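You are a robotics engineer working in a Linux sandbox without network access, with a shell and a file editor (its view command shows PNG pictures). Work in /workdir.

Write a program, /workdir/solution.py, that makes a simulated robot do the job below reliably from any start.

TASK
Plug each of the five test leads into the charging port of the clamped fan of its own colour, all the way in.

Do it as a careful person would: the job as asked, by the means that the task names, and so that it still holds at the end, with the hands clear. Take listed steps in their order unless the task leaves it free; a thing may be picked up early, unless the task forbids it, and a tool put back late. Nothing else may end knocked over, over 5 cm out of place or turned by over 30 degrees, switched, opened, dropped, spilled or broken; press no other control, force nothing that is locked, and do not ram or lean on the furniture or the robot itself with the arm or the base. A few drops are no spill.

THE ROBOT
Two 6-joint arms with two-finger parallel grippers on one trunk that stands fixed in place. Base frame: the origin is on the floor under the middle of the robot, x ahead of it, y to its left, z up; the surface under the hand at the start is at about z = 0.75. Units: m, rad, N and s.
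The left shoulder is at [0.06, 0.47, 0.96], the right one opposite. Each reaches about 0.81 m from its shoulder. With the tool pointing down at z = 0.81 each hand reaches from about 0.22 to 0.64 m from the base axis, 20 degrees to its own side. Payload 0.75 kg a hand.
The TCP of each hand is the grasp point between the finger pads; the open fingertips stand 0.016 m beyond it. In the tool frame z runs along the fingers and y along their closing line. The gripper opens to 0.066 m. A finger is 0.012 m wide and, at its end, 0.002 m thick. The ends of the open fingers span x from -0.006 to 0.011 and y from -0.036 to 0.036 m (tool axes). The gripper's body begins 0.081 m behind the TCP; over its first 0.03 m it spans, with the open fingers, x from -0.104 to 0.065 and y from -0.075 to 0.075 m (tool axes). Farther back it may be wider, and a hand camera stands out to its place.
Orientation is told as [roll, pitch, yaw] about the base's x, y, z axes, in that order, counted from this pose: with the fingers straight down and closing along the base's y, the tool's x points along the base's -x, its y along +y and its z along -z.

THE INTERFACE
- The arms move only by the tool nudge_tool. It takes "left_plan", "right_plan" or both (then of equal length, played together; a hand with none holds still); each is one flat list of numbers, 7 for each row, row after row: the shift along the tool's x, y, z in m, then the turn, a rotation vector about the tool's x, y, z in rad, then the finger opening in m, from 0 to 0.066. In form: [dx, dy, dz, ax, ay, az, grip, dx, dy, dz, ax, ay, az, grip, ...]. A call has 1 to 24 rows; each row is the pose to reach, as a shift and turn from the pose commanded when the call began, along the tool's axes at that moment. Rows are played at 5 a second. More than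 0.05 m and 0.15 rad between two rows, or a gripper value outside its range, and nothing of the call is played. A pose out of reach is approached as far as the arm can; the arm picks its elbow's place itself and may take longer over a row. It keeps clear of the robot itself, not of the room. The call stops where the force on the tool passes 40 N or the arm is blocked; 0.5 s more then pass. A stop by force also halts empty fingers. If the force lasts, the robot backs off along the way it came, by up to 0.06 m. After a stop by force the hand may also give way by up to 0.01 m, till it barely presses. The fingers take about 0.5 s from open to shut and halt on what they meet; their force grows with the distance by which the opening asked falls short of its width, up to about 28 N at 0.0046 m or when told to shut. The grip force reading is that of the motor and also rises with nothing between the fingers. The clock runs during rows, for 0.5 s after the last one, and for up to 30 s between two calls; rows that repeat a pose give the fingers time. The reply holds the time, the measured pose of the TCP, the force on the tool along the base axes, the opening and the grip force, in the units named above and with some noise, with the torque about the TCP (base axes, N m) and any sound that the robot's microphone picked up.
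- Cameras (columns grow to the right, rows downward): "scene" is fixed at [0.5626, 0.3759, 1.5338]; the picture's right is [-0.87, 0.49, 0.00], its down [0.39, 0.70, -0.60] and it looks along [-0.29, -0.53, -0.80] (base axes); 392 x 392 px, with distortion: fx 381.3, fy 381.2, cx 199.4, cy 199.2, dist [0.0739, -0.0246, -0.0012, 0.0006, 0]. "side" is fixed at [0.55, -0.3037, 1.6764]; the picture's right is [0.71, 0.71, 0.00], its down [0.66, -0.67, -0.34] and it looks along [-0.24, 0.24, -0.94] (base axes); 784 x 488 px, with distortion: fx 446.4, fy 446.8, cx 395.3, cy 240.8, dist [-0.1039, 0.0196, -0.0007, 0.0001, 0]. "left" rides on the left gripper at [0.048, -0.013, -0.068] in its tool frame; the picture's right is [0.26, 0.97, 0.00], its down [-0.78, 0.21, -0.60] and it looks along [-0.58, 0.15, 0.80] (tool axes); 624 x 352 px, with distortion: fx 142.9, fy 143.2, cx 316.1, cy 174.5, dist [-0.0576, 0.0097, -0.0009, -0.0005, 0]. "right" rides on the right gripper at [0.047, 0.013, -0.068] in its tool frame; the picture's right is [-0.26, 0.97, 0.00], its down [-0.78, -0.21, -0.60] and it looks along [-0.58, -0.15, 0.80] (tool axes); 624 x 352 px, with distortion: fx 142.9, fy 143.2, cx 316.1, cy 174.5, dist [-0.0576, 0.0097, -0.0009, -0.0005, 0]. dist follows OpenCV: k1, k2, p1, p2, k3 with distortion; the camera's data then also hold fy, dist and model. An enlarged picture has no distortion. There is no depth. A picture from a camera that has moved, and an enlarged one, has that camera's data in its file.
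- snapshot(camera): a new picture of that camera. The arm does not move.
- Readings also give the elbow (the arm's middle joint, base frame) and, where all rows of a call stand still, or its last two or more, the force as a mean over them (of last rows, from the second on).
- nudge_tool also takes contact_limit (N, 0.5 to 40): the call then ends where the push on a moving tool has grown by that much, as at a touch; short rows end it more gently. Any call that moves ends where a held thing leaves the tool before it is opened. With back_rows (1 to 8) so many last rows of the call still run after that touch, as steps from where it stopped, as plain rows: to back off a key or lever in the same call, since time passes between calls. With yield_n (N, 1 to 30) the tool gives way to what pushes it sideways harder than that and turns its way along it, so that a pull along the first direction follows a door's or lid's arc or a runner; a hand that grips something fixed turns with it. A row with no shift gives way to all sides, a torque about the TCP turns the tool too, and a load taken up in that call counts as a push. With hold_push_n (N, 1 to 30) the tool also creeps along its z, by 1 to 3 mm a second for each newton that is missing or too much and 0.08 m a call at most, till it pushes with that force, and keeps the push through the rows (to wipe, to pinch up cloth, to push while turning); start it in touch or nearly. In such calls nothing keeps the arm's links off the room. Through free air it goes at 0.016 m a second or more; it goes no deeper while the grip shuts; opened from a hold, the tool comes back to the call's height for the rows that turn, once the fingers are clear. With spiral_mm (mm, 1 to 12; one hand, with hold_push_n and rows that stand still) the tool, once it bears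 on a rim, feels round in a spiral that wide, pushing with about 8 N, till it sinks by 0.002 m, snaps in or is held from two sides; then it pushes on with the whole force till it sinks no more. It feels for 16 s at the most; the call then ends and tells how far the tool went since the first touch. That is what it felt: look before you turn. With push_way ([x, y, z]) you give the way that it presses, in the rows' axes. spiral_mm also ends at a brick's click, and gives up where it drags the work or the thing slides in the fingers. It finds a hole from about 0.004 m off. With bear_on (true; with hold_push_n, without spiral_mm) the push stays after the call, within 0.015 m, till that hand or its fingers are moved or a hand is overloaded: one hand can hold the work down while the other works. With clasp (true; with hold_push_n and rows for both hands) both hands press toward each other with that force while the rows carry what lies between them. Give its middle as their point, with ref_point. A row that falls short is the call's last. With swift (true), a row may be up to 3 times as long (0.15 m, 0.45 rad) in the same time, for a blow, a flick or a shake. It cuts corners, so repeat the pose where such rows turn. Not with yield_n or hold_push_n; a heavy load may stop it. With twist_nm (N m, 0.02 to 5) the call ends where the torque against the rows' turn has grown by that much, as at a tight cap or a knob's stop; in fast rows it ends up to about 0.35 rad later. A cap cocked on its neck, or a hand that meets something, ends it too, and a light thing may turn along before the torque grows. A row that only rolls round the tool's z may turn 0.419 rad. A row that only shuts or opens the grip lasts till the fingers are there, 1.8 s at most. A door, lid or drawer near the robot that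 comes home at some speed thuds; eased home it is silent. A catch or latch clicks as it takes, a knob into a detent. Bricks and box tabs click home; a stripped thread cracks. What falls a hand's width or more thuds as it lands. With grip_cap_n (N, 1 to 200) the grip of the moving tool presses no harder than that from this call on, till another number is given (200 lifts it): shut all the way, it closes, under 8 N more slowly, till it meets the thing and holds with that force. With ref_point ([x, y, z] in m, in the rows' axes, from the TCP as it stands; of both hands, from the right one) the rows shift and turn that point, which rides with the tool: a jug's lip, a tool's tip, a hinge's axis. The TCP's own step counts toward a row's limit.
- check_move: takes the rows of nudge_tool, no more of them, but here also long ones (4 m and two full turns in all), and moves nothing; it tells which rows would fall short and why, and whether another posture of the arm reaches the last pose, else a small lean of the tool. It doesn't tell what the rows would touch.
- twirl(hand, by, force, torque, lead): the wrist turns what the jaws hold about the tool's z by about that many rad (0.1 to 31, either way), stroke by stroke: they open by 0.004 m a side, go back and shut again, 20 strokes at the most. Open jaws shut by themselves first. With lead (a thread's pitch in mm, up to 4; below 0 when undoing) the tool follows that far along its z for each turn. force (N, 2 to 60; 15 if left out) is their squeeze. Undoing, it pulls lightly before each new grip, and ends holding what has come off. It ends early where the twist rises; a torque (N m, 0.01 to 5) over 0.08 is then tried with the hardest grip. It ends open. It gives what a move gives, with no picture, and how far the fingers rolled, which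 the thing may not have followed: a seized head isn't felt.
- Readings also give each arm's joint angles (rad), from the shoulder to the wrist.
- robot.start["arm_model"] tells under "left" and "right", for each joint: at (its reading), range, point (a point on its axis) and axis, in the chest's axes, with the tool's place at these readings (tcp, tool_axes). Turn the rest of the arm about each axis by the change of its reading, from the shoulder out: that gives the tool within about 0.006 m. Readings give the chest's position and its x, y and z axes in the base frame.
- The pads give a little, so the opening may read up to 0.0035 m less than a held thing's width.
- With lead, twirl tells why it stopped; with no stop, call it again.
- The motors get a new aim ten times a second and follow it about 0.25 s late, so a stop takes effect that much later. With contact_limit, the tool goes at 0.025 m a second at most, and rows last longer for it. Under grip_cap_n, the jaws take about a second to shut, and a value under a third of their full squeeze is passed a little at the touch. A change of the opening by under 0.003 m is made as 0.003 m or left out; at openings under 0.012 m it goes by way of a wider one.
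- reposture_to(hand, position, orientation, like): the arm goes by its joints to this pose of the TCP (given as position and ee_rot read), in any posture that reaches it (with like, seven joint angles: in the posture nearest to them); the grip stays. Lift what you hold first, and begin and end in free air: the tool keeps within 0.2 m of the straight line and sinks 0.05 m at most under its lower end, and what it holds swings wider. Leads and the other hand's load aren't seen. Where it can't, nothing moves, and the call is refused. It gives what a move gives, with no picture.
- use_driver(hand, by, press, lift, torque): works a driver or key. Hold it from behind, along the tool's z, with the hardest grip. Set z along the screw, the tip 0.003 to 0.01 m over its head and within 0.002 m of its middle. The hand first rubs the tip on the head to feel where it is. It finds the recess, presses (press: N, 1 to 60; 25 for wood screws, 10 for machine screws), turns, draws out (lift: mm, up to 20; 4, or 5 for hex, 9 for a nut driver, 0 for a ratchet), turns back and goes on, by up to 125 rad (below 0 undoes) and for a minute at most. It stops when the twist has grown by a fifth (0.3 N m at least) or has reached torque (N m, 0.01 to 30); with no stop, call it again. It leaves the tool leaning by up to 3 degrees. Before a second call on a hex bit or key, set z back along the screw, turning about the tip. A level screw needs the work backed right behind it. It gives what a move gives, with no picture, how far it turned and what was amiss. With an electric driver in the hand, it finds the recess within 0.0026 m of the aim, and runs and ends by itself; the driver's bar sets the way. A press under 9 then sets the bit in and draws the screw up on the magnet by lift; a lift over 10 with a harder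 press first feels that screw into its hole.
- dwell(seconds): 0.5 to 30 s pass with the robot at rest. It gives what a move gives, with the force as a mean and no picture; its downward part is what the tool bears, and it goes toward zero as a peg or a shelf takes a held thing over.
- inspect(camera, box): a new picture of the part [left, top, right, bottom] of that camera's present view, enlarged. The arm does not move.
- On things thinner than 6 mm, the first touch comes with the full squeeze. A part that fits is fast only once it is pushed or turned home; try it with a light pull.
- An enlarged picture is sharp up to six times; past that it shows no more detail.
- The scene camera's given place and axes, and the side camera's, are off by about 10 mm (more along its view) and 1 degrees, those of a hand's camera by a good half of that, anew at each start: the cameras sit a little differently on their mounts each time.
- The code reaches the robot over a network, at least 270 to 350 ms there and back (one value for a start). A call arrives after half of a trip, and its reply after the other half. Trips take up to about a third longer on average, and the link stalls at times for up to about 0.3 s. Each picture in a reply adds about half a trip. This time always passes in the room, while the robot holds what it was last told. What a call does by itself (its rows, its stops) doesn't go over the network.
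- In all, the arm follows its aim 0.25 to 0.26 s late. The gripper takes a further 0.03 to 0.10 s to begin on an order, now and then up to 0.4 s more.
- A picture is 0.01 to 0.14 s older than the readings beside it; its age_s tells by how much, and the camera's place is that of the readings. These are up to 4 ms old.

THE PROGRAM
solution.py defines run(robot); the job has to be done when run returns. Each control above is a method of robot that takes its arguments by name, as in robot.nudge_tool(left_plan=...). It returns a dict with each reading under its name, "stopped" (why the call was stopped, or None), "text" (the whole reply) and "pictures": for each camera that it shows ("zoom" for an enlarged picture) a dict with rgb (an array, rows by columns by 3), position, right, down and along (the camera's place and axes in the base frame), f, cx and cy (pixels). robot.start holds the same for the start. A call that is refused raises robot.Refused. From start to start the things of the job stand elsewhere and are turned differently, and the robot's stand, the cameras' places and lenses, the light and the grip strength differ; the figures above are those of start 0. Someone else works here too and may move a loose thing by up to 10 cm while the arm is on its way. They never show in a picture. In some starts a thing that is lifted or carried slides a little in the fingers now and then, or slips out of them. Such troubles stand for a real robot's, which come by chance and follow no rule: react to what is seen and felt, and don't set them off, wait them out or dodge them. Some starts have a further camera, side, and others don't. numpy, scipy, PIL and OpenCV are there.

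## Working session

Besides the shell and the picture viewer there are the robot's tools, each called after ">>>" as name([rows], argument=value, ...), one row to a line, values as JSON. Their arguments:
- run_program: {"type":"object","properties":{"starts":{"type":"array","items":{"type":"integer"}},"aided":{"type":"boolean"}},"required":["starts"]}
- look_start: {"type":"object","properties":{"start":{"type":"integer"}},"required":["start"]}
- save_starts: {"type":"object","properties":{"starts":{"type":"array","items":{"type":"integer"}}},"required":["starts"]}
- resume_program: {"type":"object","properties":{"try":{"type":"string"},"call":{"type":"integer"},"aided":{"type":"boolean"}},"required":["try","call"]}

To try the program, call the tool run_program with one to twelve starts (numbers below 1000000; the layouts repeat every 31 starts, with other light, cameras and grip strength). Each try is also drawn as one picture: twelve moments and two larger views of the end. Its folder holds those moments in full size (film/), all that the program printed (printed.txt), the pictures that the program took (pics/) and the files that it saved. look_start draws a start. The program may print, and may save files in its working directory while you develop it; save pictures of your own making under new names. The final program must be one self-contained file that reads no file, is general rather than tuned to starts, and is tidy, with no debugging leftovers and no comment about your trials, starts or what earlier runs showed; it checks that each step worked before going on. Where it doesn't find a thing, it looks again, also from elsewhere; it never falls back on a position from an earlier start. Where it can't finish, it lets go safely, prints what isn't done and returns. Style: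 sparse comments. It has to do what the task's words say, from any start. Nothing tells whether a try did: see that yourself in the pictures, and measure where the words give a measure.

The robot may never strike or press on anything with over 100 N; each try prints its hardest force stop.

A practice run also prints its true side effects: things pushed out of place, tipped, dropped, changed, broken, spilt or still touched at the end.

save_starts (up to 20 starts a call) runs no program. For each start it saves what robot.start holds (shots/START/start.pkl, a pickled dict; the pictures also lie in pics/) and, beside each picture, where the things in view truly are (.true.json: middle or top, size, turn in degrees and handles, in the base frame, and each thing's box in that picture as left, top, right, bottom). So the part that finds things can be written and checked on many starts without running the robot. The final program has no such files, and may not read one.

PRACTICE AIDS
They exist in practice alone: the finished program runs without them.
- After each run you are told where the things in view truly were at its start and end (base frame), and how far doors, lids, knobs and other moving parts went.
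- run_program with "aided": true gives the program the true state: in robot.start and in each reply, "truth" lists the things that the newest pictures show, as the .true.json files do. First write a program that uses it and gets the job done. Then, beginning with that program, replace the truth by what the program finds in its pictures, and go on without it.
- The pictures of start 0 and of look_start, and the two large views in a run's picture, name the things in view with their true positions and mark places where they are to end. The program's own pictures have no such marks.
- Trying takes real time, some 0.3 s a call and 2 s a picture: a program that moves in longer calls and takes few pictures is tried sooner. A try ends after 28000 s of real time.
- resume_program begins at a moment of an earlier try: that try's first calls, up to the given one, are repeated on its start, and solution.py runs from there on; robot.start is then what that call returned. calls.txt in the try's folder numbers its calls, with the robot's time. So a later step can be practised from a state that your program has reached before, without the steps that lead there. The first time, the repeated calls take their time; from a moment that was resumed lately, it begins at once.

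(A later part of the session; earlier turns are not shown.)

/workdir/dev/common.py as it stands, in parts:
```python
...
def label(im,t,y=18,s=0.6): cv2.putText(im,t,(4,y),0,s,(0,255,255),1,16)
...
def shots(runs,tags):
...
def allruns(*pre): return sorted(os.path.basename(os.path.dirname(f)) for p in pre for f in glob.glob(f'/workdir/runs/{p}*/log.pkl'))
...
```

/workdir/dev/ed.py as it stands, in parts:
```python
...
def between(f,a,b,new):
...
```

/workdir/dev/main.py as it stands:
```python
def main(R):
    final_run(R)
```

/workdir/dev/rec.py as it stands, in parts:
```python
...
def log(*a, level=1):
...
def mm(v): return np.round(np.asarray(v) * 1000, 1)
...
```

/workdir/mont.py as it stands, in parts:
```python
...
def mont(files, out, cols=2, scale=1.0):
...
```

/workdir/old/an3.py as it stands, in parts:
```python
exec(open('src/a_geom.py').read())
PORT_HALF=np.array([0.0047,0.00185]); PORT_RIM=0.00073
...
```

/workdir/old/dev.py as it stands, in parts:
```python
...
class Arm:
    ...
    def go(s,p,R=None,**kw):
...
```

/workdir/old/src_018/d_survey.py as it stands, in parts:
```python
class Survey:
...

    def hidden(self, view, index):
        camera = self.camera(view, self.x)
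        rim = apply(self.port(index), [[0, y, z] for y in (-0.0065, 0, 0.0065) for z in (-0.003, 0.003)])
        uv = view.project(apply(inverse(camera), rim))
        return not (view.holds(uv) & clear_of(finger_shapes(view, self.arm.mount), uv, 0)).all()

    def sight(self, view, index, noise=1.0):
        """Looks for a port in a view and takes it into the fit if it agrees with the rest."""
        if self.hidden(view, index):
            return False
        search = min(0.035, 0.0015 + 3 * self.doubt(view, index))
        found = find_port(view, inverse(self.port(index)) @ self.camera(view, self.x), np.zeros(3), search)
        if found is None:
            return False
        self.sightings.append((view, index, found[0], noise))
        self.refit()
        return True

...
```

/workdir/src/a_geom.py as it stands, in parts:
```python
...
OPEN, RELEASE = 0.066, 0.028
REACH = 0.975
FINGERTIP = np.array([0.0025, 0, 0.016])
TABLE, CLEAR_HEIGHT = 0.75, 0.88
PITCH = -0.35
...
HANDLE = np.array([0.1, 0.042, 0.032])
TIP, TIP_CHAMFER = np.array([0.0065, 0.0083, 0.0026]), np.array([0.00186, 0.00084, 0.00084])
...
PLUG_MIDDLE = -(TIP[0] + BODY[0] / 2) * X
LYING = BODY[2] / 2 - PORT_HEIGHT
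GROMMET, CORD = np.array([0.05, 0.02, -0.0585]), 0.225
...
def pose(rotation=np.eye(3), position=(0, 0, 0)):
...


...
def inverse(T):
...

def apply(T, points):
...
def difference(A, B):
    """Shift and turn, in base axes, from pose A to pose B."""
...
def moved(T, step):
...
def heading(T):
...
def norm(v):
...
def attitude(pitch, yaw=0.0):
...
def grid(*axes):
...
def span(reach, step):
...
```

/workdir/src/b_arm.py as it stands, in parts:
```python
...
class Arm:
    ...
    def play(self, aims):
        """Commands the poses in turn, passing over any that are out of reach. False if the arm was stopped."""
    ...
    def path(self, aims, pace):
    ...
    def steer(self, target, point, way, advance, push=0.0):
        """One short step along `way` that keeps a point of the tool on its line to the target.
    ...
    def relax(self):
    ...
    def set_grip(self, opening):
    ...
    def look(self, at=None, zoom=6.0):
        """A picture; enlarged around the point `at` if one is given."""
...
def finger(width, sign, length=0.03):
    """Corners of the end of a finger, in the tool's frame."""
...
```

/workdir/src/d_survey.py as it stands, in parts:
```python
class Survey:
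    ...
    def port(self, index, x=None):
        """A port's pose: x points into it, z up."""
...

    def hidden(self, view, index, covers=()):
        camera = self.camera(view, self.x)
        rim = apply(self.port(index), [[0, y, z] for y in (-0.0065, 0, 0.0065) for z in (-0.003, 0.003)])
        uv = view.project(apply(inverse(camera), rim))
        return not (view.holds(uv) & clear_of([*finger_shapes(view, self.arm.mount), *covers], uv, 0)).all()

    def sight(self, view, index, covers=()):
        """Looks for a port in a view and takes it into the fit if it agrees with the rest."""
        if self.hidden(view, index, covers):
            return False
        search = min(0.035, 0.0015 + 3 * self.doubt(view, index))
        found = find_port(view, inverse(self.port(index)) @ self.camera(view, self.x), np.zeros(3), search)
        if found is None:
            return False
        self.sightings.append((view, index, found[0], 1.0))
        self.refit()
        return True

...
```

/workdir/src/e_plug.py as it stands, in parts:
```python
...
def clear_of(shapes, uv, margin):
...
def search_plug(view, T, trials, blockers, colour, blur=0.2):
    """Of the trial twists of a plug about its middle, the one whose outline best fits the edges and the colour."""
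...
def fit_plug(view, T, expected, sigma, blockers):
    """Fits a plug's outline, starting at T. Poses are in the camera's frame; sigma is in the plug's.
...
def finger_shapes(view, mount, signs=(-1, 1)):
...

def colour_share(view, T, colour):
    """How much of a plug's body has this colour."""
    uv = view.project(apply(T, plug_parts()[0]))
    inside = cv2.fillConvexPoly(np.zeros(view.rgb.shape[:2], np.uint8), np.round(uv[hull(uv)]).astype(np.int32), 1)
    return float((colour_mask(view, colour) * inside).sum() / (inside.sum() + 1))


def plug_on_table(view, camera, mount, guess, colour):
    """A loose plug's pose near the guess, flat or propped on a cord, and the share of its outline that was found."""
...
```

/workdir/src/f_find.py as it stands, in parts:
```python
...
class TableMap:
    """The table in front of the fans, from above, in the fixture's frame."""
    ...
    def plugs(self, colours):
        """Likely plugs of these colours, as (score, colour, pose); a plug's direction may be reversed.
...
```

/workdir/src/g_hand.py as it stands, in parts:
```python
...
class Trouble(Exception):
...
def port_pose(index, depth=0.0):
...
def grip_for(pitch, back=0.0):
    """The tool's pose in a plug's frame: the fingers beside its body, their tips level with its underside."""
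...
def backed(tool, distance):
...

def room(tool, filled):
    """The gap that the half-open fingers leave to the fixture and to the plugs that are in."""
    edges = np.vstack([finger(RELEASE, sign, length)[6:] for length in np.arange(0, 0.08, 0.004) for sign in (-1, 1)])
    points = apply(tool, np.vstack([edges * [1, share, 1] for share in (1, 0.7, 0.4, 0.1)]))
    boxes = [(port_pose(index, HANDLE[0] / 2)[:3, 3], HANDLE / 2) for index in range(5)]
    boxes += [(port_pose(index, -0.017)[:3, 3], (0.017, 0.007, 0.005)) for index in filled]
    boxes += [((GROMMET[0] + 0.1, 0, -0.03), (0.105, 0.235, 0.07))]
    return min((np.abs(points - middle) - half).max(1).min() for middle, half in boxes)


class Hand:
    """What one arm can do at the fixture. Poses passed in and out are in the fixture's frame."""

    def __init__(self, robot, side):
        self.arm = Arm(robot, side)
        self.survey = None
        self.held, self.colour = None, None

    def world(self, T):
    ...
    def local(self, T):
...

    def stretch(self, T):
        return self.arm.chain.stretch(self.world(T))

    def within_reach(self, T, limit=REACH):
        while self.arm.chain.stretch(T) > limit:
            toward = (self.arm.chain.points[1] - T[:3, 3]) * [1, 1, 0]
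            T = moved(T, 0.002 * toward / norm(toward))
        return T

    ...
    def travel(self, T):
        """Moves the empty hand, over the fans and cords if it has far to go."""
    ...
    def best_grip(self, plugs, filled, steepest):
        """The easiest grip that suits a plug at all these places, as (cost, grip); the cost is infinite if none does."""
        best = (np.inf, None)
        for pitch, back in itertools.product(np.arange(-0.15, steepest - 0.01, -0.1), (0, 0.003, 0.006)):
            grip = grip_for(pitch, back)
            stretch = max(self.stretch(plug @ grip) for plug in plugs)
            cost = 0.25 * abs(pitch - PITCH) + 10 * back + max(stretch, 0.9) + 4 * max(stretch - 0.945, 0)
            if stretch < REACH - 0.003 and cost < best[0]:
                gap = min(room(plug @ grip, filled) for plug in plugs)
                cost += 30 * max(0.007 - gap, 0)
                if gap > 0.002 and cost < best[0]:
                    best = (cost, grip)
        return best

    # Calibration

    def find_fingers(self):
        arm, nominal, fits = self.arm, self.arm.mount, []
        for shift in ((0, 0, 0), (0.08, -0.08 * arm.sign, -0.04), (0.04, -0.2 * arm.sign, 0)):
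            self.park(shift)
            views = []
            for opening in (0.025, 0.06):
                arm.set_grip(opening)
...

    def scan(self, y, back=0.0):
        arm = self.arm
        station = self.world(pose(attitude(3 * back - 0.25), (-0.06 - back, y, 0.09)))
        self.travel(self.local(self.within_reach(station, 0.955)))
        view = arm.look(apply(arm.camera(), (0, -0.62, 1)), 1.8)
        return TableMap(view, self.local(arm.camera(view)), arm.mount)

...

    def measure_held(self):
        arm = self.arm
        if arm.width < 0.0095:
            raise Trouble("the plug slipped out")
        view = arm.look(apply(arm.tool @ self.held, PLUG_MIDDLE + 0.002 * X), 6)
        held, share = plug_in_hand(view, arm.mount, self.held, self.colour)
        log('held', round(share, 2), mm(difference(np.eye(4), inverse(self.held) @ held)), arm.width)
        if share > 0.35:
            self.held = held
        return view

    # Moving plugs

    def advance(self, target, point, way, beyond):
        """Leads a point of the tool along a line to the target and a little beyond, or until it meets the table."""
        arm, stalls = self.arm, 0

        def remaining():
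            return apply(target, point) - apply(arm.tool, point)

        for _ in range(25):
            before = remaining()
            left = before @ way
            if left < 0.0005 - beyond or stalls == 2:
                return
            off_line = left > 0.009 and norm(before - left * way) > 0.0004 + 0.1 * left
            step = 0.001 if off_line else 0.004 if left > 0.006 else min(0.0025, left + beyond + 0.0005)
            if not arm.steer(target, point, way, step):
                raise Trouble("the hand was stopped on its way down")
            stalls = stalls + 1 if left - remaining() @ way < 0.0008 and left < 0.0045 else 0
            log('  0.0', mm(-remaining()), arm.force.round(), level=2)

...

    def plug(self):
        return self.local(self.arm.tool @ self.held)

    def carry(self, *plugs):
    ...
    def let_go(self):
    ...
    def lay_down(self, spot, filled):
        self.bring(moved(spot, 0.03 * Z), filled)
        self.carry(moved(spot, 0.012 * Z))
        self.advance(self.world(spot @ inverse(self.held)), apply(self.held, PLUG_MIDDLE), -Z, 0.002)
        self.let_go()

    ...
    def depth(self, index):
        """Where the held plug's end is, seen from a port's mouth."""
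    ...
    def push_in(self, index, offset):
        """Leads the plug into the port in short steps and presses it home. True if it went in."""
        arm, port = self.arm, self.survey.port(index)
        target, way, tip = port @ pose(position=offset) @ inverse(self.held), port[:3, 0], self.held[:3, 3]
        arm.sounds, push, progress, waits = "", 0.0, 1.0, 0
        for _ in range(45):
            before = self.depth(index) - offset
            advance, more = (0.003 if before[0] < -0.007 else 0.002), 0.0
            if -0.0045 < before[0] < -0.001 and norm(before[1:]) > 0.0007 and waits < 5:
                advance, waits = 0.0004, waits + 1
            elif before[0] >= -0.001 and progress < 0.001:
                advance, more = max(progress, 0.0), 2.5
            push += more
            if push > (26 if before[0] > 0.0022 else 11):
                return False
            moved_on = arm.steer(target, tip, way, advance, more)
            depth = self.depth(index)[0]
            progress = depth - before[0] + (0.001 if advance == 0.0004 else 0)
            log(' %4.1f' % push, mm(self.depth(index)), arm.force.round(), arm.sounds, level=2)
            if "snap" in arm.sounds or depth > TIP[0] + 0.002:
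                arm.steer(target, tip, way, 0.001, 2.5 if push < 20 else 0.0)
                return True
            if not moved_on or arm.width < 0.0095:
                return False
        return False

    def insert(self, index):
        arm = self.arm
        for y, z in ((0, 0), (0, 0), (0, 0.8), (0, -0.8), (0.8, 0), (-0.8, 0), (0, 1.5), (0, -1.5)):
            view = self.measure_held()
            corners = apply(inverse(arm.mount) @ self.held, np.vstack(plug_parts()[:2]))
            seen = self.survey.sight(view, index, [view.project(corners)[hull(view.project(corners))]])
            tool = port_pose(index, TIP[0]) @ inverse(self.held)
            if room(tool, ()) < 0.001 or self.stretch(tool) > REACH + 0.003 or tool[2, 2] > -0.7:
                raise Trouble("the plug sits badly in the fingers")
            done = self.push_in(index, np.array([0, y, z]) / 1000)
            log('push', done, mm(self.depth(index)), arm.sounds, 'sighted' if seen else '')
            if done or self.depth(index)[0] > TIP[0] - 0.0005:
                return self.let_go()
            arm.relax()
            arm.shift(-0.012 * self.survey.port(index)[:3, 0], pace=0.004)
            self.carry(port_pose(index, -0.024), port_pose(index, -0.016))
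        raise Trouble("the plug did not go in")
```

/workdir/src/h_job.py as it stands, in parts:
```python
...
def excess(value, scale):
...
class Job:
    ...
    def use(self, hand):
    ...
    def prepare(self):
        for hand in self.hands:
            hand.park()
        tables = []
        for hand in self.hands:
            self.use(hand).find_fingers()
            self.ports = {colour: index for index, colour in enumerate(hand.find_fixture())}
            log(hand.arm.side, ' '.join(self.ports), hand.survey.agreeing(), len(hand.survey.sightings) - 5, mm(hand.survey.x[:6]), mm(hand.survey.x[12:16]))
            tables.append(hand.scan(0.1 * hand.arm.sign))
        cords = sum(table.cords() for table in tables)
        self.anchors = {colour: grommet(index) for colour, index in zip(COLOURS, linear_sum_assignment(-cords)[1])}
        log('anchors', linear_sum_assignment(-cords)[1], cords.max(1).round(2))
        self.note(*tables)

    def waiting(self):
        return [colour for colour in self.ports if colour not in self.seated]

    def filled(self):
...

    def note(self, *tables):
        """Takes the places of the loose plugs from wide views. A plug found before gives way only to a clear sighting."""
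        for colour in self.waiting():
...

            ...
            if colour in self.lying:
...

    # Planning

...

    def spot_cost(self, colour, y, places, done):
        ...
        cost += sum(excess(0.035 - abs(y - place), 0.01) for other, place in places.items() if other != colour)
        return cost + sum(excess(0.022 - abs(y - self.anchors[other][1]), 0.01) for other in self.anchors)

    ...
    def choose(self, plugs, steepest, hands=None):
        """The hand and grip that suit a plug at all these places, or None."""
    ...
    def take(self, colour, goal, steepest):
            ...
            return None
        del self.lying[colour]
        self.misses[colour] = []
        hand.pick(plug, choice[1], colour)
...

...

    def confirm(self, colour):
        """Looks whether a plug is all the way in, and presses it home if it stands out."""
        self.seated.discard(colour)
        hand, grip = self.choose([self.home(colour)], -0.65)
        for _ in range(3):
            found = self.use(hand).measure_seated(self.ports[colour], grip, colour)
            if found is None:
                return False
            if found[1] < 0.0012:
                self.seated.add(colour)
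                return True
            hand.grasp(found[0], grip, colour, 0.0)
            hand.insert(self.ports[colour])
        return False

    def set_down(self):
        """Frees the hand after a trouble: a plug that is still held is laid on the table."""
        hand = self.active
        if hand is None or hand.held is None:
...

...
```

```bash
cd /workdir && python3 - <<'P'
from dev.ed import *
g='g_hand.py'
between(g,"def room(tool, filled):","class Hand:",'''def room(tool, boxes):
    """The gap that the half-open fingers leave to these boxes, each given as its middle and half size."""
    edges = np.vstack([finger(RELEASE, sign, length)[6:] for length in np.arange(0, 0.08, 0.004) for sign in (-1, 1)])
    points = apply(tool, np.vstack([edges * [1, share, 1] for share in (1, 0.7, 0.4, 0.1)]))
    return min(((np.abs(points - middle) - half).max(1).min() for middle, half in boxes), default=np.inf)


def solids(filled):
    """Boxes around the fixture and the plugs that are in."""
    boxes = [(port_pose(index, HANDLE[0] / 2)[:3, 3], HANDLE / 2) for index in range(5)]
    boxes += [(port_pose(index, -0.017)[:3, 3], (0.017, 0.007, 0.005)) for index in filled]
    return boxes + [((GROMMET[0] + 0.1, 0, -0.03), (0.105, 0.235, 0.07))]


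''')
between(g,"    def stretch(self, T):","    def within_reach(",'''    def stretch(self, T):
        """How near the arm is to the end of its reach, or its camera to the robot's pedestal."""
        x, _, z = apply(self.world(T), CAMERA_CORNER)
        return max(self.arm.chain.stretch(self.world(T)), REACH - 5 * max(x - PEDESTAL[0], z - PEDESTAL[1]))

''')
sub('a_geom.py',"TABLE, CLEAR_HEIGHT","CAMERA_CORNER, PEDESTAL = (0.065, 0, -0.081), (0.182, 0.838)\nTABLE, CLEAR_HEIGHT")
between(g,"        best = (np.inf, None)","    # Calibration",'''        best = (np.inf, None)
        cords = [(port_pose(index, -0.05)[:3, 3], (0.025, 0.004, 0.004)) for index in filled]
        for pitch, back in itertools.product(np.arange(-0.05, steepest - 0.01, -0.1), (0, 0.003, 0.006)):
            grip = grip_for(pitch, back)
            stretch = max(self.stretch(plug @ grip) for plug in plugs)
            cost = 0.25 * abs(pitch - PITCH) + 10 * back + max(stretch, 0.9) + 4 * max(stretch - 0.945, 0)
            if stretch < REACH - 0.003 and cost < best[0]:
                gap = min(room(plug @ grip, solids(filled)) for plug in plugs)
                cost += 30 * max(0.007 - gap, 0) + 10 * max(0.004 - room(plugs[0] @ grip, cords), 0)
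                if gap > 0.002 and cost < best[0]:
                    best = (cost, grip)
        return best

''')
between(g,"    def scan(self","    def measure_held(",'''    def scan(self, y, filled):
        arm = self.arm
        arm.grip = OPEN
        self.travel(self.local(self.within_reach(self.world(pose(attitude(-0.25), (-0.055, y, 0.09))), 0.955)))
        view = arm.look(apply(arm.camera(), (0, -0.62, 1)), 1.8)
        return TableMap(view, self.local(arm.camera(view)), arm.mount, filled)

    def look_at(self, plug, grip, distance=0.03):
        arm = self.arm
        arm.grip = 0.05
        self.travel(backed(plug @ grip, distance))
        view = arm.look(apply(self.world(plug), PLUG_MIDDLE), 6)
        return view, self.local(arm.camera(view))

    def measure_lying(self, plug, grip, colour):
        """A close look at a loose plug: its exact pose, or None."""
        for distance in (0.03, 0.055):
            view, camera = self.look_at(plug, grip, distance)
            found, share = plug_on_table(view, camera, self.arm.mount, plug, colour)
            log('lying', round(share, 2), mm(apply(found, PLUG_MIDDLE) - [0, 0, LYING]), Rotation.from_matrix(found[:3, :3]).as_euler('xyz').round(2))
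            if share > 0.45:
                return found
        return None

    def measure_seated(self, index, grip, colour):
        """A close look at the plug in a port: its pose and how far it is from home, or None."""
        home = self.local(self.survey.port(index)) @ pose(position=TIP[0] * X)
        for distance in (0.03, 0.05):
            view, camera = self.look_at(home, grip, distance)
            found, share = plug_in_port(view, camera, self.arm.mount, home, colour)
            log('seated', colour, round(share, 2), round(colour_share(view, inverse(camera) @ found, colour), 2), mm(difference(home, found)))
            if share > 0.5:
                error = difference(home, found)
                return found, max(-error[0], 0.012 * abs(error[5]))
        return None

''')
sub('e_plug.py',"def colour_share(",'''def plug_in_port(view, camera, mount, home, colour):
    """The pose of a plug that is in its port, straight or askew, and the share of its outline that was found."""
    fingers, expected = finger_shapes(view, mount), inverse(camera) @ home
    straight = grid(span(0.0035, 0.0005) - 0.002, span(0.001, 0.0005), [0], [0], [0], [0])
    T = search_plug(view, expected, straight, fingers, colour)
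    T, share = fit_plug(view, T, expected, [0.003, 0.0005, 0.0003, 0.02, 0.03, 0.02], fingers)
    if share < 0.6:
        askew = grid(span(0.0035, 0.0007) - 0.002, span(0.001, 0.001), [0], [0], span(0.2, 0.05), span(0.25, 0.025))
        askew[:, :3] += np.cross(askew[:, 3:], PLUG_MIDDLE)
        other = search_plug(view, expected, askew, fingers, colour)
        other, other_share = fit_plug(view, other, other, [0.003, 0.001, 0.001, 0.05, 0.05, 0.05], fingers)
        if other_share > share + 0.15:
            T, share = other, other_share
    return camera @ T, share


def colour_share(''')
between(g,"    def advance(self","    def plug(self):",'''    def advance(self, target, point, way):
        """Leads a point of the tool along a line until it is just short of the target or meets something there."""
        arm, stalls = self.arm, 0

        def remaining():
            return apply(target, point) - apply(arm.tool, point)

        for _ in range(25):
            before = remaining()
            left = before @ way
            if left < 0.002 or stalls == 2:
                return
            off_line = left > 0.005 and norm(before - left * way) > 0.0006 + 0.12 * left
            step = 0.001 if off_line else 0.004 if left > 0.007 else min(0.0025, left - 0.0008)
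            if not arm.steer(target, point, way, step):
                raise Trouble("the hand was stopped on its way down")
            stalls = stalls + 1 if left - remaining() @ way < 0.0005 and left < 0.0045 else 0
            log('  0.0', mm(-remaining()), arm.force.round(), level=2)

    def grasp(self, plug, grip, colour):
        """Shuts the fingers on a plug; higher up if a cord lies beside it."""
        arm, target = self.arm, self.world(plug @ grip)
        arm.grip = 0.02
        arm.go(backed(target, 0.017), pace=0.008)
        self.advance(target, FINGERTIP, target[:3, 2])
        for again in (True, False):
            arm.set_grip(0.0)
            gap = (apply(arm.tool, FINGERTIP) - apply(target, FINGERTIP)) @ self.world(plug)[:3, :3]
            log('pick', mm(gap), arm.width)
            if 0.0102 < arm.width < 0.0126:
                self.held, self.colour = inverse(grip) @ pose(position=-gap * [1, 0, 1]), colour
                return
            if arm.width < 0.0102 or not again:
                break
            arm.set_grip(0.02)
            arm.go(moved(target, 0.014 * Z), pace=0.005)
            self.advance(moved(target, 0.0025 * Z), FINGERTIP, -Z)
        self.let_go()
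        raise Trouble("the fingers did not close on the plug")

    def pick(self, plug, grip, colour):
        self.grasp(plug, grip, colour)
        self.carry(moved(plug, np.array([min(-0.003, -0.015 - plug[0, 3]), 0, 0.02])))
        self.measure_held()

''')
sub(g,"apply(self.held, PLUG_MIDDLE), -Z, 0.002)","apply(self.held, PLUG_MIDDLE) - 0.001 * Z, -Z)")
sub(g,"apply(self.held, PLUG_MIDDLE) - 0.001 * Z, -Z)","apply(self.held, PLUG_MIDDLE), -Z)")
sub(g,"            self.held = held\n        return view\n","            self.held = held\n")
between(g,"            if -0.0045 < before[0] < -0.001","            push += more",'''            waiting = -0.0045 < before[0] < 0.001 and norm(before[1:]) > 0.0007 and waits < 8 and not push
            if waiting:
                advance, waits = 0.0004 * (before[0] < -0.001), waits + 1
            elif before[0] >= -0.001 and progress < 0.001:
                advance, more = max(progress, 0.0), 2.5
''')
sub(g,"progress = depth - before[0] + (0.001 if advance == 0.0004 else 0)","progress = depth - before[0] + 0.001 * waiting")
between(g,"    def insert(self",None,'''    def withdraw(self, index, *stops):
        """Draws the held plug straight out of a port and carries it on."""
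        arm = self.arm
        arm.relax()
        arm.play(arm.path([moved(arm.aim, -0.014 * self.survey.port(index)[:3, 0])], 0.004))
        self.carry(port_pose(index, -0.024), *stops)

    def insert(self, index):
        for y, z in ((0, 0), (0, 0), (0, 0.8), (0, -0.8), (0.8, 0), (-0.8, 0), (0, 1.5), (0, -1.5)):
            self.measure_held()
            tool = port_pose(index, TIP[0]) @ inverse(self.held)
            if room(tool, solids(())) < 0.001 or self.stretch(tool) > REACH + 0.003 or tool[2, 2] > -0.7:
                raise Trouble("the plug sits badly in the fingers")
            done = self.push_in(index, np.array([0, y, z]) / 1000)
            log('push', done, mm(self.depth(index)), self.arm.sounds, 'sighted')
            if done or self.depth(index)[0] > TIP[0] - 0.0005:
                return self.let_go()
            self.withdraw(index, port_pose(index, -0.016))
        raise Trouble("the plug did not go in")
''')
d='d_survey.py'
sub(d,"def hidden(self, view, index, covers=()):","def hidden(self, view, index):")
sub(d,"clear_of([*finger_shapes(view, self.arm.mount), *covers], uv, 0)","clear_of(finger_shapes(view, self.arm.mount), uv, 0)")
sub(d,"def sight(self, view, index, covers=()):","def sight(self, view, index):")
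sub(d,"self.hidden(view, index, covers)","self.hidden(view, index)")
j='h_job.py'
sub(j,"hand.scan(0.1 * hand.arm.sign)","hand.scan(0.1 * hand.arm.sign, ())")
between(j,"        self.note(*tables)\n","    def waiting","        self.note(tables)\n\n")
between(j,"    def note(self","    # Planning",'''    def sightings(self, tables):
        """The likeliest place of each plug that is still to be found, as (score, pose)."""
        best = {}
        for table in tables:
            for score, colour, plug in table.plugs(self.waiting()):
                score -= 0.3 * sum(norm((plug - miss)[:2, 3]) < 0.015 for miss in self.misses[colour])
                tethered = norm(apply(plug, PLUG_MIDDLE) - self.anchors[colour]) < CORD + 0.02
                if tethered and colour not in self.lying and score > best.get(colour, (0.45,))[0]:
                    best[colour] = (score, plug)
        return best

    def note(self, tables):
        for colour, (score, plug) in self.sightings(tables).items():
            log('  seen', colour, round(score, 2), mm(apply(plug, PLUG_MIDDLE)[:2]), round(heading(plug), 2), level=2)
            if score > 0.65:
                self.lying[colour] = plug

    def search(self, colour, y):
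        """Looks for a plug from several places, and last of all in its port."""
        self.lying.pop(colour, None)
        anchor, tables, score = self.anchors[colour][1], [], 0.0
        for y in (y, anchor - 0.04 * np.sign(y - anchor), anchor - 0.12, anchor + 0.1):
            station = pose(attitude(PITCH), (0, y, 0))
            hand = min(self.hands, key=lambda hand: max(hand.stretch(station), 0.95) + 1e-3 * (hand is not self.active))
            tables.append(self.use(hand).scan(y, self.filled()))
            score, plug = self.sightings(tables).get(colour, (0.0, None))
            if score > 0.8:
                break
        if score:
            log('  seen', colour, round(score, 2), mm(apply(plug, PLUG_MIDDLE)[:2]), round(heading(plug), 2), level=2)
            self.lying[colour] = plug
            return
        self.misses[colour] = []
        if not self.confirm(colour):
            raise Trouble("the plug was not found")

''')
sub(j,"return cost + sum(excess(0.022 - abs(y - self.anchors[other][1]), 0.01) for other in self.anchors)",
 "return cost + sum(excess(0.022 - abs(y - anchor[1]), 0.025 if other in done else 0.01)\n                          for other, anchor in self.anchors.items())")
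sub(j,"            del self.lying[colour]\n            raise Trouble(\"the plug is out of reach\")","            self.misses[colour].append(self.lying.pop(colour))\n            raise Trouble(\"the plug is out of reach\")")
between(j,"    def confirm(self","    def set_down",'''    def confirm(self, colour):
        """Looks whether a plug is straight and all the way in, and seats it anew if it is not."""
        self.seated.discard(colour)
        index = self.ports[colour]
        hand, grip = self.choose([self.home(colour)], -0.65)
        for reseated in range(4):
            found = self.use(hand).measure_seated(index, grip, colour)
            if found and found[1] < 0.0012:
                self.seated.add(colour)
                return True
            if found is None or reseated == 3:
                return False
            hand.grasp(found[0], grip, colour)
            detour = [moved(port_pose(index, depth), 0.02 * Z) for depth in (-0.05, -0.014)] if reseated else []
            hand.withdraw(index, *detour, port_pose(index, -0.016))
            hand.insert(index)

''')
P
cat > dev/t_seat.py <<'P'
from dev.common import *
for c in shots(allruns(*sys.argv[1:]),['measure_seated']):
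    if 'index' not in c: continue
    home=port_pose(c['index'],TIP[0]); T,sh=plug_in_port(c['view'],c['camera'],c['mount'],home,c['colour']); e=difference(home,T)
    if sh<.75 or abs(e[0])>.001 or abs(e[5])>.04: print(c['run'],c['i'],c['colour'],round(sh,2),mm(e))
P
./build.sh dev/main.py && python3 -m dev.t_seat 018 020
```

```text
020_start1 311 pink 0.87 [ -1.3   0.3   0.3   0.2 -44.4 158.8]
020_start3 235 pink 0.31 [-4.6 -0.5  0.1 -1.  -7.2 -6.2]
020_start3 288 yellow 0.88 [ 1.1 -0.5  0.1 -9.  -5.6  3.3]
020_start3 341 pink 0.3 [ -5.4  -0.5   0.1  -5.4  -5.2 -12.8]
020_start3 366 pink 0.3 [-5.1 -0.6 -0.1 -0.6 -0.4 -7.5]
020_start3 392 pink 0.31 [ -5.1  -0.8   0.2  -5.8 -13.8 -17.3]
020_start5 271 pink 0.34 [-4.5  0.2 -0.5 -1.9 28.9  4.8]
```

>>> run_program(starts=[1,2,3,4,6,8], aided=true)

```text
start 1: the program ran to its end; ended at 632 s after 405 calls; force stops 0; side effects: none; picture: runs/023_start1/film.png
truly, at the start (base frame, m): black test lead middle [0.306, 0.114, 0.753]; black plug middle [0.315, 0.078, 0.754], turned -89.0 degrees; pink test lead middle [0.314, 0.054, 0.753]; pink plug middle [0.34, 0.047, 0.754], turned -84.0 degrees; white test lead middle [0.305, -0.041, 0.753]; white plug middle [0.313, -0.068, 0.754], turned -84.0 degrees; blue test lead middle [0.297, -0.122, 0.753]; blue plug middle [0.279, -0.158, 0.754], turned -89.0 degrees; yellow test lead middle [0.313, -0.184, 0.753]; yellow plug middle [0.336, -0.195, 0.754], turned -90.0 degrees
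truly, at the end (base frame, m): black test lead middle [0.32, 0.084, 0.788]; black plug middle [0.341, 0.03, 0.817], turned -90.0 degrees; pink test lead middle [0.331, 0.104, 0.779]; pink plug middle [0.341, 0.11, 0.817], turned -90.0 degrees; white test lead middle [0.32, -0.077, 0.786]; white plug middle [0.341, -0.13, 0.817], turned -90.0 degrees; blue test lead middle [0.321, -0.153, 0.789]; blue plug middle [0.341, -0.21, 0.817], turned -90.0 degrees; yellow test lead middle [0.34, -0.11, 0.771]; yellow plug middle [0.341, -0.05, 0.817], turned -90.0 degrees
All five leads are plugged in.

start 2: the program ran to its end; ended at 602 s after 385 calls; force stops 0; side effects: none; picture: runs/023_start2/film.png
truly, at the start (base frame, m): black test lead middle [0.348, 0.163, 0.753]; black plug middle [0.333, 0.122, 0.754], turned -92.0 degrees; pink test lead middle [0.364, 0.099, 0.753]; pink plug middle [0.391, 0.093, 0.754], turned -91.0 degrees; white test lead middle [0.347, 0.015, 0.753]; white plug middle [0.327, -0.016, 0.754], turned -90.0 degrees; blue test lead middle [0.351, -0.059, 0.753]; blue plug middle [0.346, -0.089, 0.754], turned -95.0 degrees; yellow test lead middle [0.348, -0.14, 0.753]; yellow plug middle [0.334, -0.172, 0.754], turned -96.0 degrees
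truly, at the end (base frame, m): black test lead middle [0.371, 0.136, 0.789]; black plug middle [0.391, 0.08, 0.817], turned -90.0 degrees; pink test lead middle [0.379, 0.152, 0.778]; pink plug middle [0.391, 0.16, 0.817], turned -90.0 degrees; white test lead middle [0.371, -0.023, 0.79]; white plug middle [0.391, -0.08, 0.817], turned -90.0 degrees; blue test lead middle [0.371, -0.106, 0.79]; blue plug middle [0.391, -0.16, 0.817], turned -90.0 degrees; yellow test lead middle [0.39, -0.06, 0.775]; yellow plug middle [0.391, 0.0, 0.817], turned -90.0 degrees
All five leads are plugged in.

start 3: the program ran to its end; ended at 726 s after 487 calls; force stops 0; side effects: none; picture: runs/023_start3/film.png
truly, at the start (base frame, m): black test lead middle [0.413, 0.131, 0.753]; black plug middle [0.436, 0.109, 0.754], turned -90.0 degrees; pink test lead middle [0.41, 0.054, 0.753]; pink plug middle [0.427, 0.033, 0.754], turned -91.0 degrees; white test lead middle [0.397, -0.018, 0.753]; white plug middle [0.37, -0.034, 0.754], turned -88.0 degrees; blue test lead middle [0.4, -0.119, 0.753]; blue plug middle [0.391, -0.157, 0.754], turned -96.0 degrees; yellow test lead middle [0.402, -0.197, 0.753]; yellow plug middle [0.403, -0.225, 0.754], turned -87.0 degrees
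truly, at the end (base frame, m): black test lead middle [0.419, 0.085, 0.786]; black plug middle [0.441, 0.03, 0.817], turned -90.0 degrees; pink test lead middle [0.43, 0.103, 0.78]; pink plug middle [0.441, 0.11, 0.817], turned -90.0 degrees; white test lead middle [0.421, -0.072, 0.789]; white plug middle [0.441, -0.13, 0.817], turned -90.0 degrees; blue test lead middle [0.421, -0.156, 0.79]; blue plug middle [0.441, -0.21, 0.817], turned -90.0 degrees; yellow test lead middle [0.44, -0.11, 0.775]; yellow plug middle [0.441, -0.05, 0.817], turned -90.0 degrees
All five leads are plugged in.

start 4: the program ran to its end; ended at 1001 s after 590 calls; force stops 0; side effects: none; picture: runs/023_start4/film.png
truly, at the start (base frame, m): black test lead middle [0.401, 0.178, 0.753]; black plug middle [0.397, 0.153, 0.754], turned -87.0 degrees; pink test lead middle [0.409, 0.112, 0.753]; pink plug middle [0.419, 0.093, 0.754], turned -94.0 degrees; white test lead middle [0.411, 0.025, 0.753]; white plug middle [0.43, 0.001, 0.754], turned -95.0 degrees; blue test lead middle [0.415, -0.077, 0.753]; blue plug middle [0.444, -0.113, 0.754], turned -95.0 degrees; yellow test lead middle [0.412, -0.147, 0.753]; yellow plug middle [0.434, -0.167, 0.754], turned -84.0 degrees
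truly, at the end (base frame, m): black test lead middle [0.421, 0.134, 0.79]; black plug middle [0.441, 0.08, 0.817], turned -90.0 degrees; pink test lead middle [0.43, 0.153, 0.781]; pink plug middle [0.441, 0.16, 0.817], turned -90.0 degrees; white test lead middle [0.421, -0.03, 0.776]; white plug middle [0.441, -0.08, 0.816], turned -90.0 degrees; blue test lead middle [0.419, -0.106, 0.784]; blue plug middle [0.441, -0.16, 0.817], turned -90.0 degrees; yellow test lead middle [0.433, -0.069, 0.758]; yellow plug middle [0.405, -0.041, 0.762], turned -111.0 degrees
yellow lead: the plug did not stay in
yellow lead: the plug is out of reach
yellow lead: the plug is out of reach
yellow lead: the plug is out of reach
yellow lead: the plug was not found
yellow lead: the plug is out of reach
yellow lead: the plug is out of reach
Not plugged in: yellow

start 6: the program ran to its end; ended at 645 s after 411 calls; force stops 0; side effects: none; picture: runs/023_start6/film.png
truly, at the start (base frame, m): black test lead middle [0.356, 0.219, 0.753]; black plug middle [0.366, 0.188, 0.754], turned -91.0 degrees; pink test lead middle [0.351, 0.161, 0.753]; pink plug middle [0.342, 0.137, 0.754], turned -97.0 degrees; white test lead middle [0.348, 0.082, 0.753]; white plug middle [0.326, 0.061, 0.754], turned -94.0 degrees; blue test lead middle [0.368, -0.033, 0.753]; blue plug middle [0.4, -0.062, 0.754], turned -85.0 degrees; yellow test lead middle [0.347, -0.107, 0.753]; yellow plug middle [0.331, -0.142, 0.754], turned -83.0 degrees
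truly, at the end (base frame, m): black test lead middle [0.37, 0.183, 0.788]; black plug middle [0.391, 0.13, 0.817], turned -90.0 degrees; pink test lead middle [0.38, 0.201, 0.784]; pink plug middle [0.391, 0.21, 0.817], turned -90.0 degrees; white test lead middle [0.372, 0.027, 0.791]; white plug middle [0.391, -0.03, 0.817], turned -90.0 degrees; blue test lead middle [0.369, -0.054, 0.786]; blue plug middle [0.391, -0.11, 0.817], turned -90.0 degrees; yellow test lead middle [0.39, -0.01, 0.775]; yellow plug middle [0.391, 0.05, 0.816], turned -90.0 degrees
All five leads are plugged in.

start 8: the program ran to its end; ended at 683 s after 418 calls; force stops 0; side effects: none; picture: runs/023_start8/film.png
truly, at the start (base frame, m): black test lead middle [0.352, 0.166, 0.753]; black plug middle [0.353, 0.131, 0.754], turned -89.0 degrees; pink test lead middle [0.347, 0.106, 0.753]; pink plug middle [0.323, 0.088, 0.754], turned -83.0 degrees; white test lead middle [0.348, 0.011, 0.753]; white plug middle [0.335, -0.017, 0.754], turned -82.0 degrees; blue test lead middle [0.346, -0.066, 0.753]; blue plug middle [0.322, -0.093, 0.754], turned -83.0 degrees; yellow test lead middle [0.354, -0.15, 0.753]; yellow plug middle [0.361, -0.179, 0.754], turned -88.0 degrees
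truly, at the end (base frame, m): black test lead middle [0.37, 0.134, 0.786]; black plug middle [0.391, 0.08, 0.817], turned -90.0 degrees; pink test lead middle [0.385, 0.151, 0.786]; pink plug middle [0.391, 0.16, 0.817], turned -90.0 degrees; white test lead middle [0.371, -0.025, 0.788]; white plug middle [0.391, -0.08, 0.817], turned -90.0 degrees; blue test lead middle [0.371, -0.101, 0.791]; blue plug middle [0.391, -0.16, 0.817], turned -90.0 degrees; yellow test lead middle [0.388, -0.061, 0.774]; yellow plug middle [0.389, 0.0, 0.817], turned -90.0 degrees
black lead: the plug was not found
black lead: the plug was not found
black lead: the plug was not found
black lead: the plug was not found
All five leads are plugged in.
```

```bash
cd /workdir && ./brief.sh 023
```

```text
== 023_start1
F[(0.98)] left 8/8 F[(0.98)] right 9/9 
64:yellow r0.35 mv L0.91 P(-0,1,1 w11.3) H0.99 
89:blue r0.25 in L0.91 P(0,1,2 w11.3) H0.92 H0.93 OK(8.0,-1.3,-0.2) Sbl0.94/0.5 
134:white r0.35 in L0.95 P(-1,0,1 w11.3) H0.83 H0.86 FAIL(1.2,-2.1,-1.5) H0.84 FAIL(1.2,-2.9,-1.5) H0.87 OK(7.8,-1.0,0.1) Swh0.95/0.7 
221:pink r0.35 mv L0.98 P(0,0,1 w11.3) H0.85 
249:black l0.35 in L0.89 P(-0,0,1 w11.3) H0.83 H0.79 OK(9.1,1.7,-0.6) Sbl0.84/0.8 
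293:pink l0.45 in L0.85 P(-1,0,1 w11.3) H0.92 
  314 ! carry left hand out of reach, approached as far as the arm can: row 5 (row 5: the arm would meet the robot's
 
  315 ! carry left hand out of reach, approached as far as the arm can: row 1 (row 1: the arm would meet the robot's
 H0.95 OK(8.2,1.1,-0.0) Spi0.92/0.7 
344:yellow r0.45 in L0.95 P(-1,-1,0 w11.3) H0.95 H0.93 OK(8.1,-1.3,-0.2) Sye0.9/0.5 Sbl0.85/0.3 Swh0.91/0.3 Sye0.9/0.4 Sbl0.85/0.5 Spi0.9/0.5
== 023_start2
F[(0.98)] left 8/8 F[(1.0)] right 7/7 
61:yellow r0.35 mv L0.95 P(0,-0,0 w11.4) H0.92 
86:blue r0.35 in L0.97 P(-2,-2,1 w11.4) H0.88 H0.89 OK(8.4,-0.3,-0.8) Sbl0.9/1.0 
129:white r0.35 in L0.97 P(0,-0,0 w11.4) H0.82 H0.85 FAIL(1.4,1.6,-0.4) H0.85 OK(7.9,-0.8,-0.7) Swh0.92/0.3 
202:pink l0.35 mv L0.9 P(-2,2,0 w11.4) H0.84 
229:black l0.35 in L0.95 P(-3,2,1 w11.4) H0.92 H0.91 OK(8.8,0.3,1.6) Sbl0.87/1.2 
278:pink l0.45 in L0.96 P(-0,-0,1 w11.4) H0.9 H0.93 OK(6.9,-0.0,0.1) Spi0.94/0.5 
318:yellow r0.35 in L0.92 P(1,0,1 w11.4) H0.94 H0.89 
  363 ! steer stops so far: 1 stopped in row 5 (right hand): the arm was blocked; the commanded pose is now the meas
 OK(7.5,0.1,-0.1) Sye0.94/0.4 Sbl0.87/0.7 Swh0.89/0.4 Sye0.91/0.1 Sbl0.92/0.8 Spi0.87/0.6
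== 023_start3
F[(1.0)] left 8/8 F[(1.0)] right 8/8 
62:yellow r0.35 mv L0.93 P(0,1,2 w11.2) H0.89 
91:blue r0.35 in L0.93 P(0,-0,1 w11.4) H0.85 H0.87 OK(8.4,-0.3,0.0) Sbl0.91/0.8 
137:white r0.35 in L0.98 P(0,1,1 w11.2) H0.86 H0.95 FAIL(1.7,0.8,-0.6) H0.88 OK(8.0,-0.2,0.0) Swh0.91/0.6 
207:pink l0.35 mv L0.98 P(2,-0,1 w11.2) H0.81 
237:black l0.35 in L0.86 P(-2,2,0 w11.4) H0.88 H0.88 
  282 ! steer stops so far: 1 stopped in row 4 (left hand): the arm was blocked; the commanded pose is now the measu
 FAIL(5.8,0.2,2.6) H0.75[dx-1 dz-4 p154] FAIL(1.4,-0.6,1.9) H0.75 OK(8.3,0.8,0.9) Sbl0.79/1.3 
337:pink l0.45 in L0.53 P(0,-1,2 w11.4) H0.85 H0.88 OK(8.1,0.3,-0.4) Spi0.88/0.7 
381:yellow r0.35 in L0.95 P(1,1,1 w11.2) H0.84 H0.88 FAIL(1.1,-1.8,1.5) H0.88 FAIL(1.6,1.1,0.1) H0.84 OK(7.9,0.1,0.6) Sye0.93/0.4 Sbl0.87/0.6 Swh0.91/0.5 Sye0.93/0.4 Sbl0.83/0.4 Spi0.9/0.6
== 023_start4
F[(0.97)] left 8/8 F[(1.0)] right 7/7 
61:yellow r0.35 mv L0.96 P(1,1,1 w11.2) H0.96 
88:blue r0.45 in L0.92 P(-0,-0,0 w11.2) H0.93 H0.85 OK(9.3,-0.4,-0.6) Sbl0.88/1.3 
132:white r0.35 in L0.96 P(-0,2,1 w11.2) H0.82 H0.83 OK(8.6,-1.1,-0.5) Swh0.93/1.1 
176:pink l0.35 mv L0.91 P(-1,1,1 w11.2) H0.54 
203:black l0.35 in L0.92 P(-0,-0,1 w11.2) H0.83 H0.81 OK(8.4,0.4,-0.2) Sbl0.87/0.6 
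249:pink l0.45 in L0.84 P(1,-0,2 w11.2) H0.97 H0.94 OK(6.7,0.0,0.4) Spi0.94/-0.0 
303:yellow r0.45 in L0.91 P(-0,1,2 w11.2) H0.82 H0.88 OK(8.8,-0.1,2.5)nosnap Sye0.8/-4.1 P(-2,1,1 w11.2) H0.82[dx0 dz1 p-237] OK(71.6,-47.0,9.5)nosnap Sye0.21/-4.1 Sye0.22/-4.3 
  394 TROUBLE yellow the plug did not stay in 
400:yellow r0.65 in L0.41 L0.28 
419:yellow r0.55 in L0.21 L0.31 
  438 TROUBLE yellow the plug is out of reach 
450:yellow r0.55 in L0.06 L0.23 
  470 TROUBLE yellow the plug is out of reach 
482:yellow r0.65 in L0.05 L0.11 
  502 TROUBLE yellow the plug is out of reach Sye0.24/-4.4 Sye0.21/-4.3 
  519 TROUBLE yellow the plug was not found 
525:yellow r0.65 in L0.35 L0.28 
  545 TROUBLE yellow the plug is out of reach 
557:yellow r0.45 in L0.11 L0.07 
  576 TROUBLE yellow the plug is out of reach Sbl0.85/1.2 Swh0.9/0.6 Sbl0.87/0.6 Spi0.9/0.1
== 023_start6
F[(1.0)] left 9/9 F[(1.0)] right 8/8 
62:yellow r0.35 mv L0.92 P(2,2,2 w11.2) H0.89 
88:blue r0.55 in L0.89 P(-1,0,1 w11.2) H0.96 H0.21[dx-2 dz9 p-400] FAIL(1.8,0.5,-0.3) H0.57 OK(7.7,-0.1,-0.3) Sbl0.93/0.5 
156:white l0.35 in L0.96 P(1,-3,2 w11.2) H0.81 H0.85 OK(7.7,-0.2,0.3) Swh0.94/0.6 
205:pink l0.35 mv L0.95 P(1,0,1 w11.2) H0.72 
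231:black l0.35 in L0.91 P(0,-1,1 w11.4) H0.81 H0.83 OK(8.8,0.5,0.5) Sbl0.85/0.9 
279:pink l0.35 in L0.94 P(1,-2,2 w11.2) H0.82 H0.86 OK(7.8,0.0,0.1) Spi0.91/0.7 
322:yellow r0.55 in L0.92 P(1,0,1 w11.2) H0.99 H0.99 FAIL(1.3,-0.8,0.5) H0.96 OK(7.7,0.1,-0.2) Sye0.95/0.4 Spi0.88/0.7 Sbl0.83/0.9 Sye0.96/0.3 Swh0.93/0.2 Sbl0.89/0.2
== 023_start8
F[(1.0)] left 8/8 F[(1.0)] right 7/7 Sbl0.35/-4.6 Sbl0.41/-5.2 
  79 TROUBLE black the plug was not found Sbl0.38/-5.3 Sbl0.43/-5.2 
  96 TROUBLE black the plug was not found Sbl0.33/-4.8 Sbl0.39/-5.3 
  113 TROUBLE black the plug was not found Sbl0.33/-4.8 Sbl0.32/-4.8 
  130 TROUBLE black the plug was not found 
130:yellow r0.35 mv L0.94 P(0,-0,2 w11.2) H0.9 
155:blue r0.35 in L0.96 P(0,0,1 w11.2) H0.86 H0.94 OK(7.8,0.6,-0.5) Sbl0.86/0.3 
196:white r0.35 in L0.97 P(-2,-2,0 w11.4) H0.91 H0.9 OK(7.7,0.5,-0.4) Swh0.86/0.3 
246:yellow r0.35 in L0.99 P(2,2,2 w11.2) H0.95 H0.91 
  287 ! steer stops so far: 1 stopped in row 5 (right hand): the arm was blocked; the commanded pose is now the meas
 FAIL(6.2,-0.7,-0.1) Sye0.94/-0.6 
292:pink l0.35 in L0.72 P(-1,-0,0 w11.2) H0.75 H0.78 OK(6.5,-0.1,0.2) Spi0.84/-0.6 
349:black l0.35 in L0.45 P(-1,0,1 w11.2) H0.85 H0.86 OK(7.5,0.6,-0.1) Sbl0.77/0.6 Spi0.83/-0.2 Sbl0.8/0.7 Sye0.88/-0.8 Swh0.87/0.4 Sbl0.87/0.6
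```

```bash
cd /workdir && f(){ awk -v a=$2 -v b=$3 '{n=substr($1,2)+0} n>=a&&n<=b' runs/$1/full.txt | sed 's/  */ /g; s/\[ /[/g; s/\. / /g; s/\.\]/]/g' | cut -c1-130; }; f 023_start4 322 394; echo; f 023_start8 268 292
```

```text
[323] held 0.88 [-0.2 0 0.2 7.9 3.7 -2.2] 0.0112
[324] 0.0 [-17.4 0.1 1.3] [-6 -9 0] 
[325] 0.0 [-13.6 0.8 0.1] [-6 -10 0] 
[326] 0.0 [-10.9 -0 0.8] [-7 -9 1] 
[327] 0.0 [-8.1 -0.3 0.4] [-6 -10 0] 
[328] 0.0 [-4.3 0.3 0.1] [-7 -9 1] 
[329] 0.0 [-2.6 0.4 0.1] [-6 -9 2] 
[330] 0.0 [0.3 0.2 -0.2] [-7 -9 1] 
[331] 0.0 [0.8 1.5 -0.7] [-1 -1 1] 
[332] 0.0 [1.6 1.8 -0.8] [2 5 3] 
[333] 0.0 [1.6 1.8 -1.1] [3 8 4] 
[334] 2.5 [1.4 -0.6 -0.7] [-3 1 1] 
[335] 5.0 [2.3 -1.9 -0.7] [-6 -2 -1] 
[336] 7.5 [2.5 -2.3 -0.6] [-16 -10 -1] 
[337] 10.0 [2.6 -2.3 -0.5] [-17 -7 -1] 
[338] 12.5 [2.5 -2.2 -0.8] [-14 -0 2] 
[339] 15.0 [2.7 -2.2 -1 ] [-20 -4 2] 
[340] 17.5 [2.9 -2.1 -0.7] [-27 -13 1] 
[341] 20.0 [3.9 -1.6 0.5] [-33 -18 0] 
[342] 20.0 [8.6 -0.1 2.6] [-24 -5 2] 
[343] push True [8.8 -0.1 2.5] sighted
[348] seated yellow 0.8 0.98 [-4.1 0 -1.4 -46.2 -205.1 23 ]
[350] 0.0 [-6.3 -2.5 6.5] [-1 -4 -2]
[351] 0.0 [-4.8 0.3 9.1] [-2 -5 -1]
[352] 0.0 [-4 2.1 9.6] [-4 -8 1]
[353] 0.0 [-3.1 3.3 9.7] [2 4 1]
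[354] 0.0 [-4.3 1 5.3] [4 5 -1]
[355] 0.0 [-3.9 0.8 5.6] [0 1 0]
[356] 0.0 [-4.1 0.2 5.3] [-5 -10 2]
[357] 0.0 [-1.9 -0.5 3.5] [-6 -8 1]
[358] 0.0 [-1.3 0.1 1.3] [-6 -9 2]
[359] pick [-1.8 0.7 1.4] 0.0112
[363] held 0.82 [0.1 -0.2 0.9 -3.2 -237.4 -2.6] 0.0112
[364] 0.0 [-15 2.1 8.4] [-7 -9 -0] 
[365] 0.0 [-12.9 1.2 3.1] [-7 -10 1] 
[366] 0.0 [-10 0.9 1.3] [-8 -11 1] 
[367] 0.0 [-6 -0.2 0.5] [-5 -5 1] 
[368] 0.0 [-4.1 -0.2 0 ] [-8 -10 0] 
[369] 0.0 [-2.5 0.3 -0 ] [-9 -12 0] 
[370] 0.0 [-0.2 -0.1 -0.3] [-9 -12 0] 
[371] 0.0 [0.2 -0.1 -1.6] [-9 -10 0] 
[372] 0.0 [0.5 -0 -1 ] [-9 -11 0] 
[373] 0.0 [0.6 0.1 -0.7] [-3 -3 1] 
[374] 0.0 [0.7 -0.1 -0.8] [-5 -6 -0] 
[375] 0.0 [1.2 0.1 2.1] [-10 -11 -0] 
[376] 0.0 [2.1 1.3 1.7] [-10 -11 2] 
[377] 2.5 [3.4 1.1 -0.4] [1 6 4] 
[378] 2.5 [3.3 1 -0.4] [-12 -11 -0] 
[379] 5.0 [3.6 1 -0.4] [-16 -12 0] 
[380] 7.5 [3.7 1 -1.4] [-10 1 1] 
[381] 10.0 [5.5 0.1 -1.3] [-6 7 3] 
[382] 10.0 [5.7 -0.3 -0.6] [-17 -8 -3] 
[383] 12.5 [6.3 -0.2 0.4] [-22 -8 -2] 
[384] 15.0 [6.6 -0.1 0.5] [-19 -2 0] 
[385] 17.5 [18.2 -0.7 10.3] [-16 0 6] 
[386] push True [71.6 -47 9.5] sighted
[392] seated yellow 0.21 0.13 [-4.1 -0.1 -0.5 1.6 21.9 10.8]
[394] seated yellow 0.22 0.14 [-4.3 -0.1 -0.4 -2.1 19 -2.8]
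[394] TROUBLE yellow the plug did not stay in

[268] held 0.91 [-0 -0.1 0 -5 1.4 -2.9] 0.0112
[269] 0.0 [-15.6 -1.2 -0 ] [-5 -10 0] 
[270] 0.0 [-12.3 1 0 ] [-4 -6 1] 
[271] 0.0 [-10.3 0 0.2] [-6 -8 0] 
[272] 0.0 [-7.4 0.4 0.6] [-7 -10 0] 
[273] 0.0 [-4.3 -0.4 0.1] [-6 -10 1] 
[274] 0.0 [-2.2 -0.2 -0.8] [-6 -10 1] 
[275] 0.0 [-1.3 0.6 0.3] [-7 -10 1] 
[276] 0.0 [1.6 2.2 0.7] [1 2 2] 
[277] 0.0 [0.5 0 -0.6] [-8 -11 -1] 
[278] 2.5 [1.6 0.5 -0.4] [-2 3 1] 
[279] 2.5 [1.8 0.6 -0.5] [-6 -4 0] 
[280] 5.0 [2.6 0.8 -0.3] [-10 -5 -1] 
[281] 7.5 [2.9 0.7 -0.2] [-11 -4 -1] 
[282] 10.0 [3.4 0.6 -0.3] [-15 -5 -2] 
[283] 12.5 [4.8 0.8 -0.5] [-16 -2 -2] 
[284] 12.5 [5 0.7 -0.5] [-16 -3 -2] 
[285] 15.0 [5.2 0.8 -0.5] [-17 -1 -3] 
[286] 17.5 [5.1 0.9 -0.3] [-17 4 -3] 
[287] ! steer stops so far: 1 stopped in row 5 (right hand): the arm was blocked; the commanded pose is now the measured one
[287] 20.0 [6.2 -0.7 -0.1] [-4 -8 -3] 
[287] push False [6.2 -0.7 -0.1] sighted
[292] seated yellow 0.94 1.0 [-0.6 -0.3 -0.5 11.6 28.8 5.5]
[292] plan 0.0 pink
[292] TAKE pink left pitch 0.35 to [6.5 160 0 ]
```

```bash
cd /workdir && python3 - <<'P'
from dev.common import *
ims=[]
for c in shots(['023_start4'],['scan','measure_lying','measure_held','measure_seated','sight_port']):
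    if 318<c['i']<412: im=bgr(c['view'],0.8); label(im,f"{c['i']} {c['tag']}",30,1); ims.append(im)
for c in shots(['023_start8'],['scan']):
    if c['i']<70: im=bgr(c['view']); label(im,f"8 {c['i']} {c['tag']}",30,1); ims.append(im)
print(len(ims))
mont(ims,'v/a.png',4,0.5)
P
```

```text
16
```

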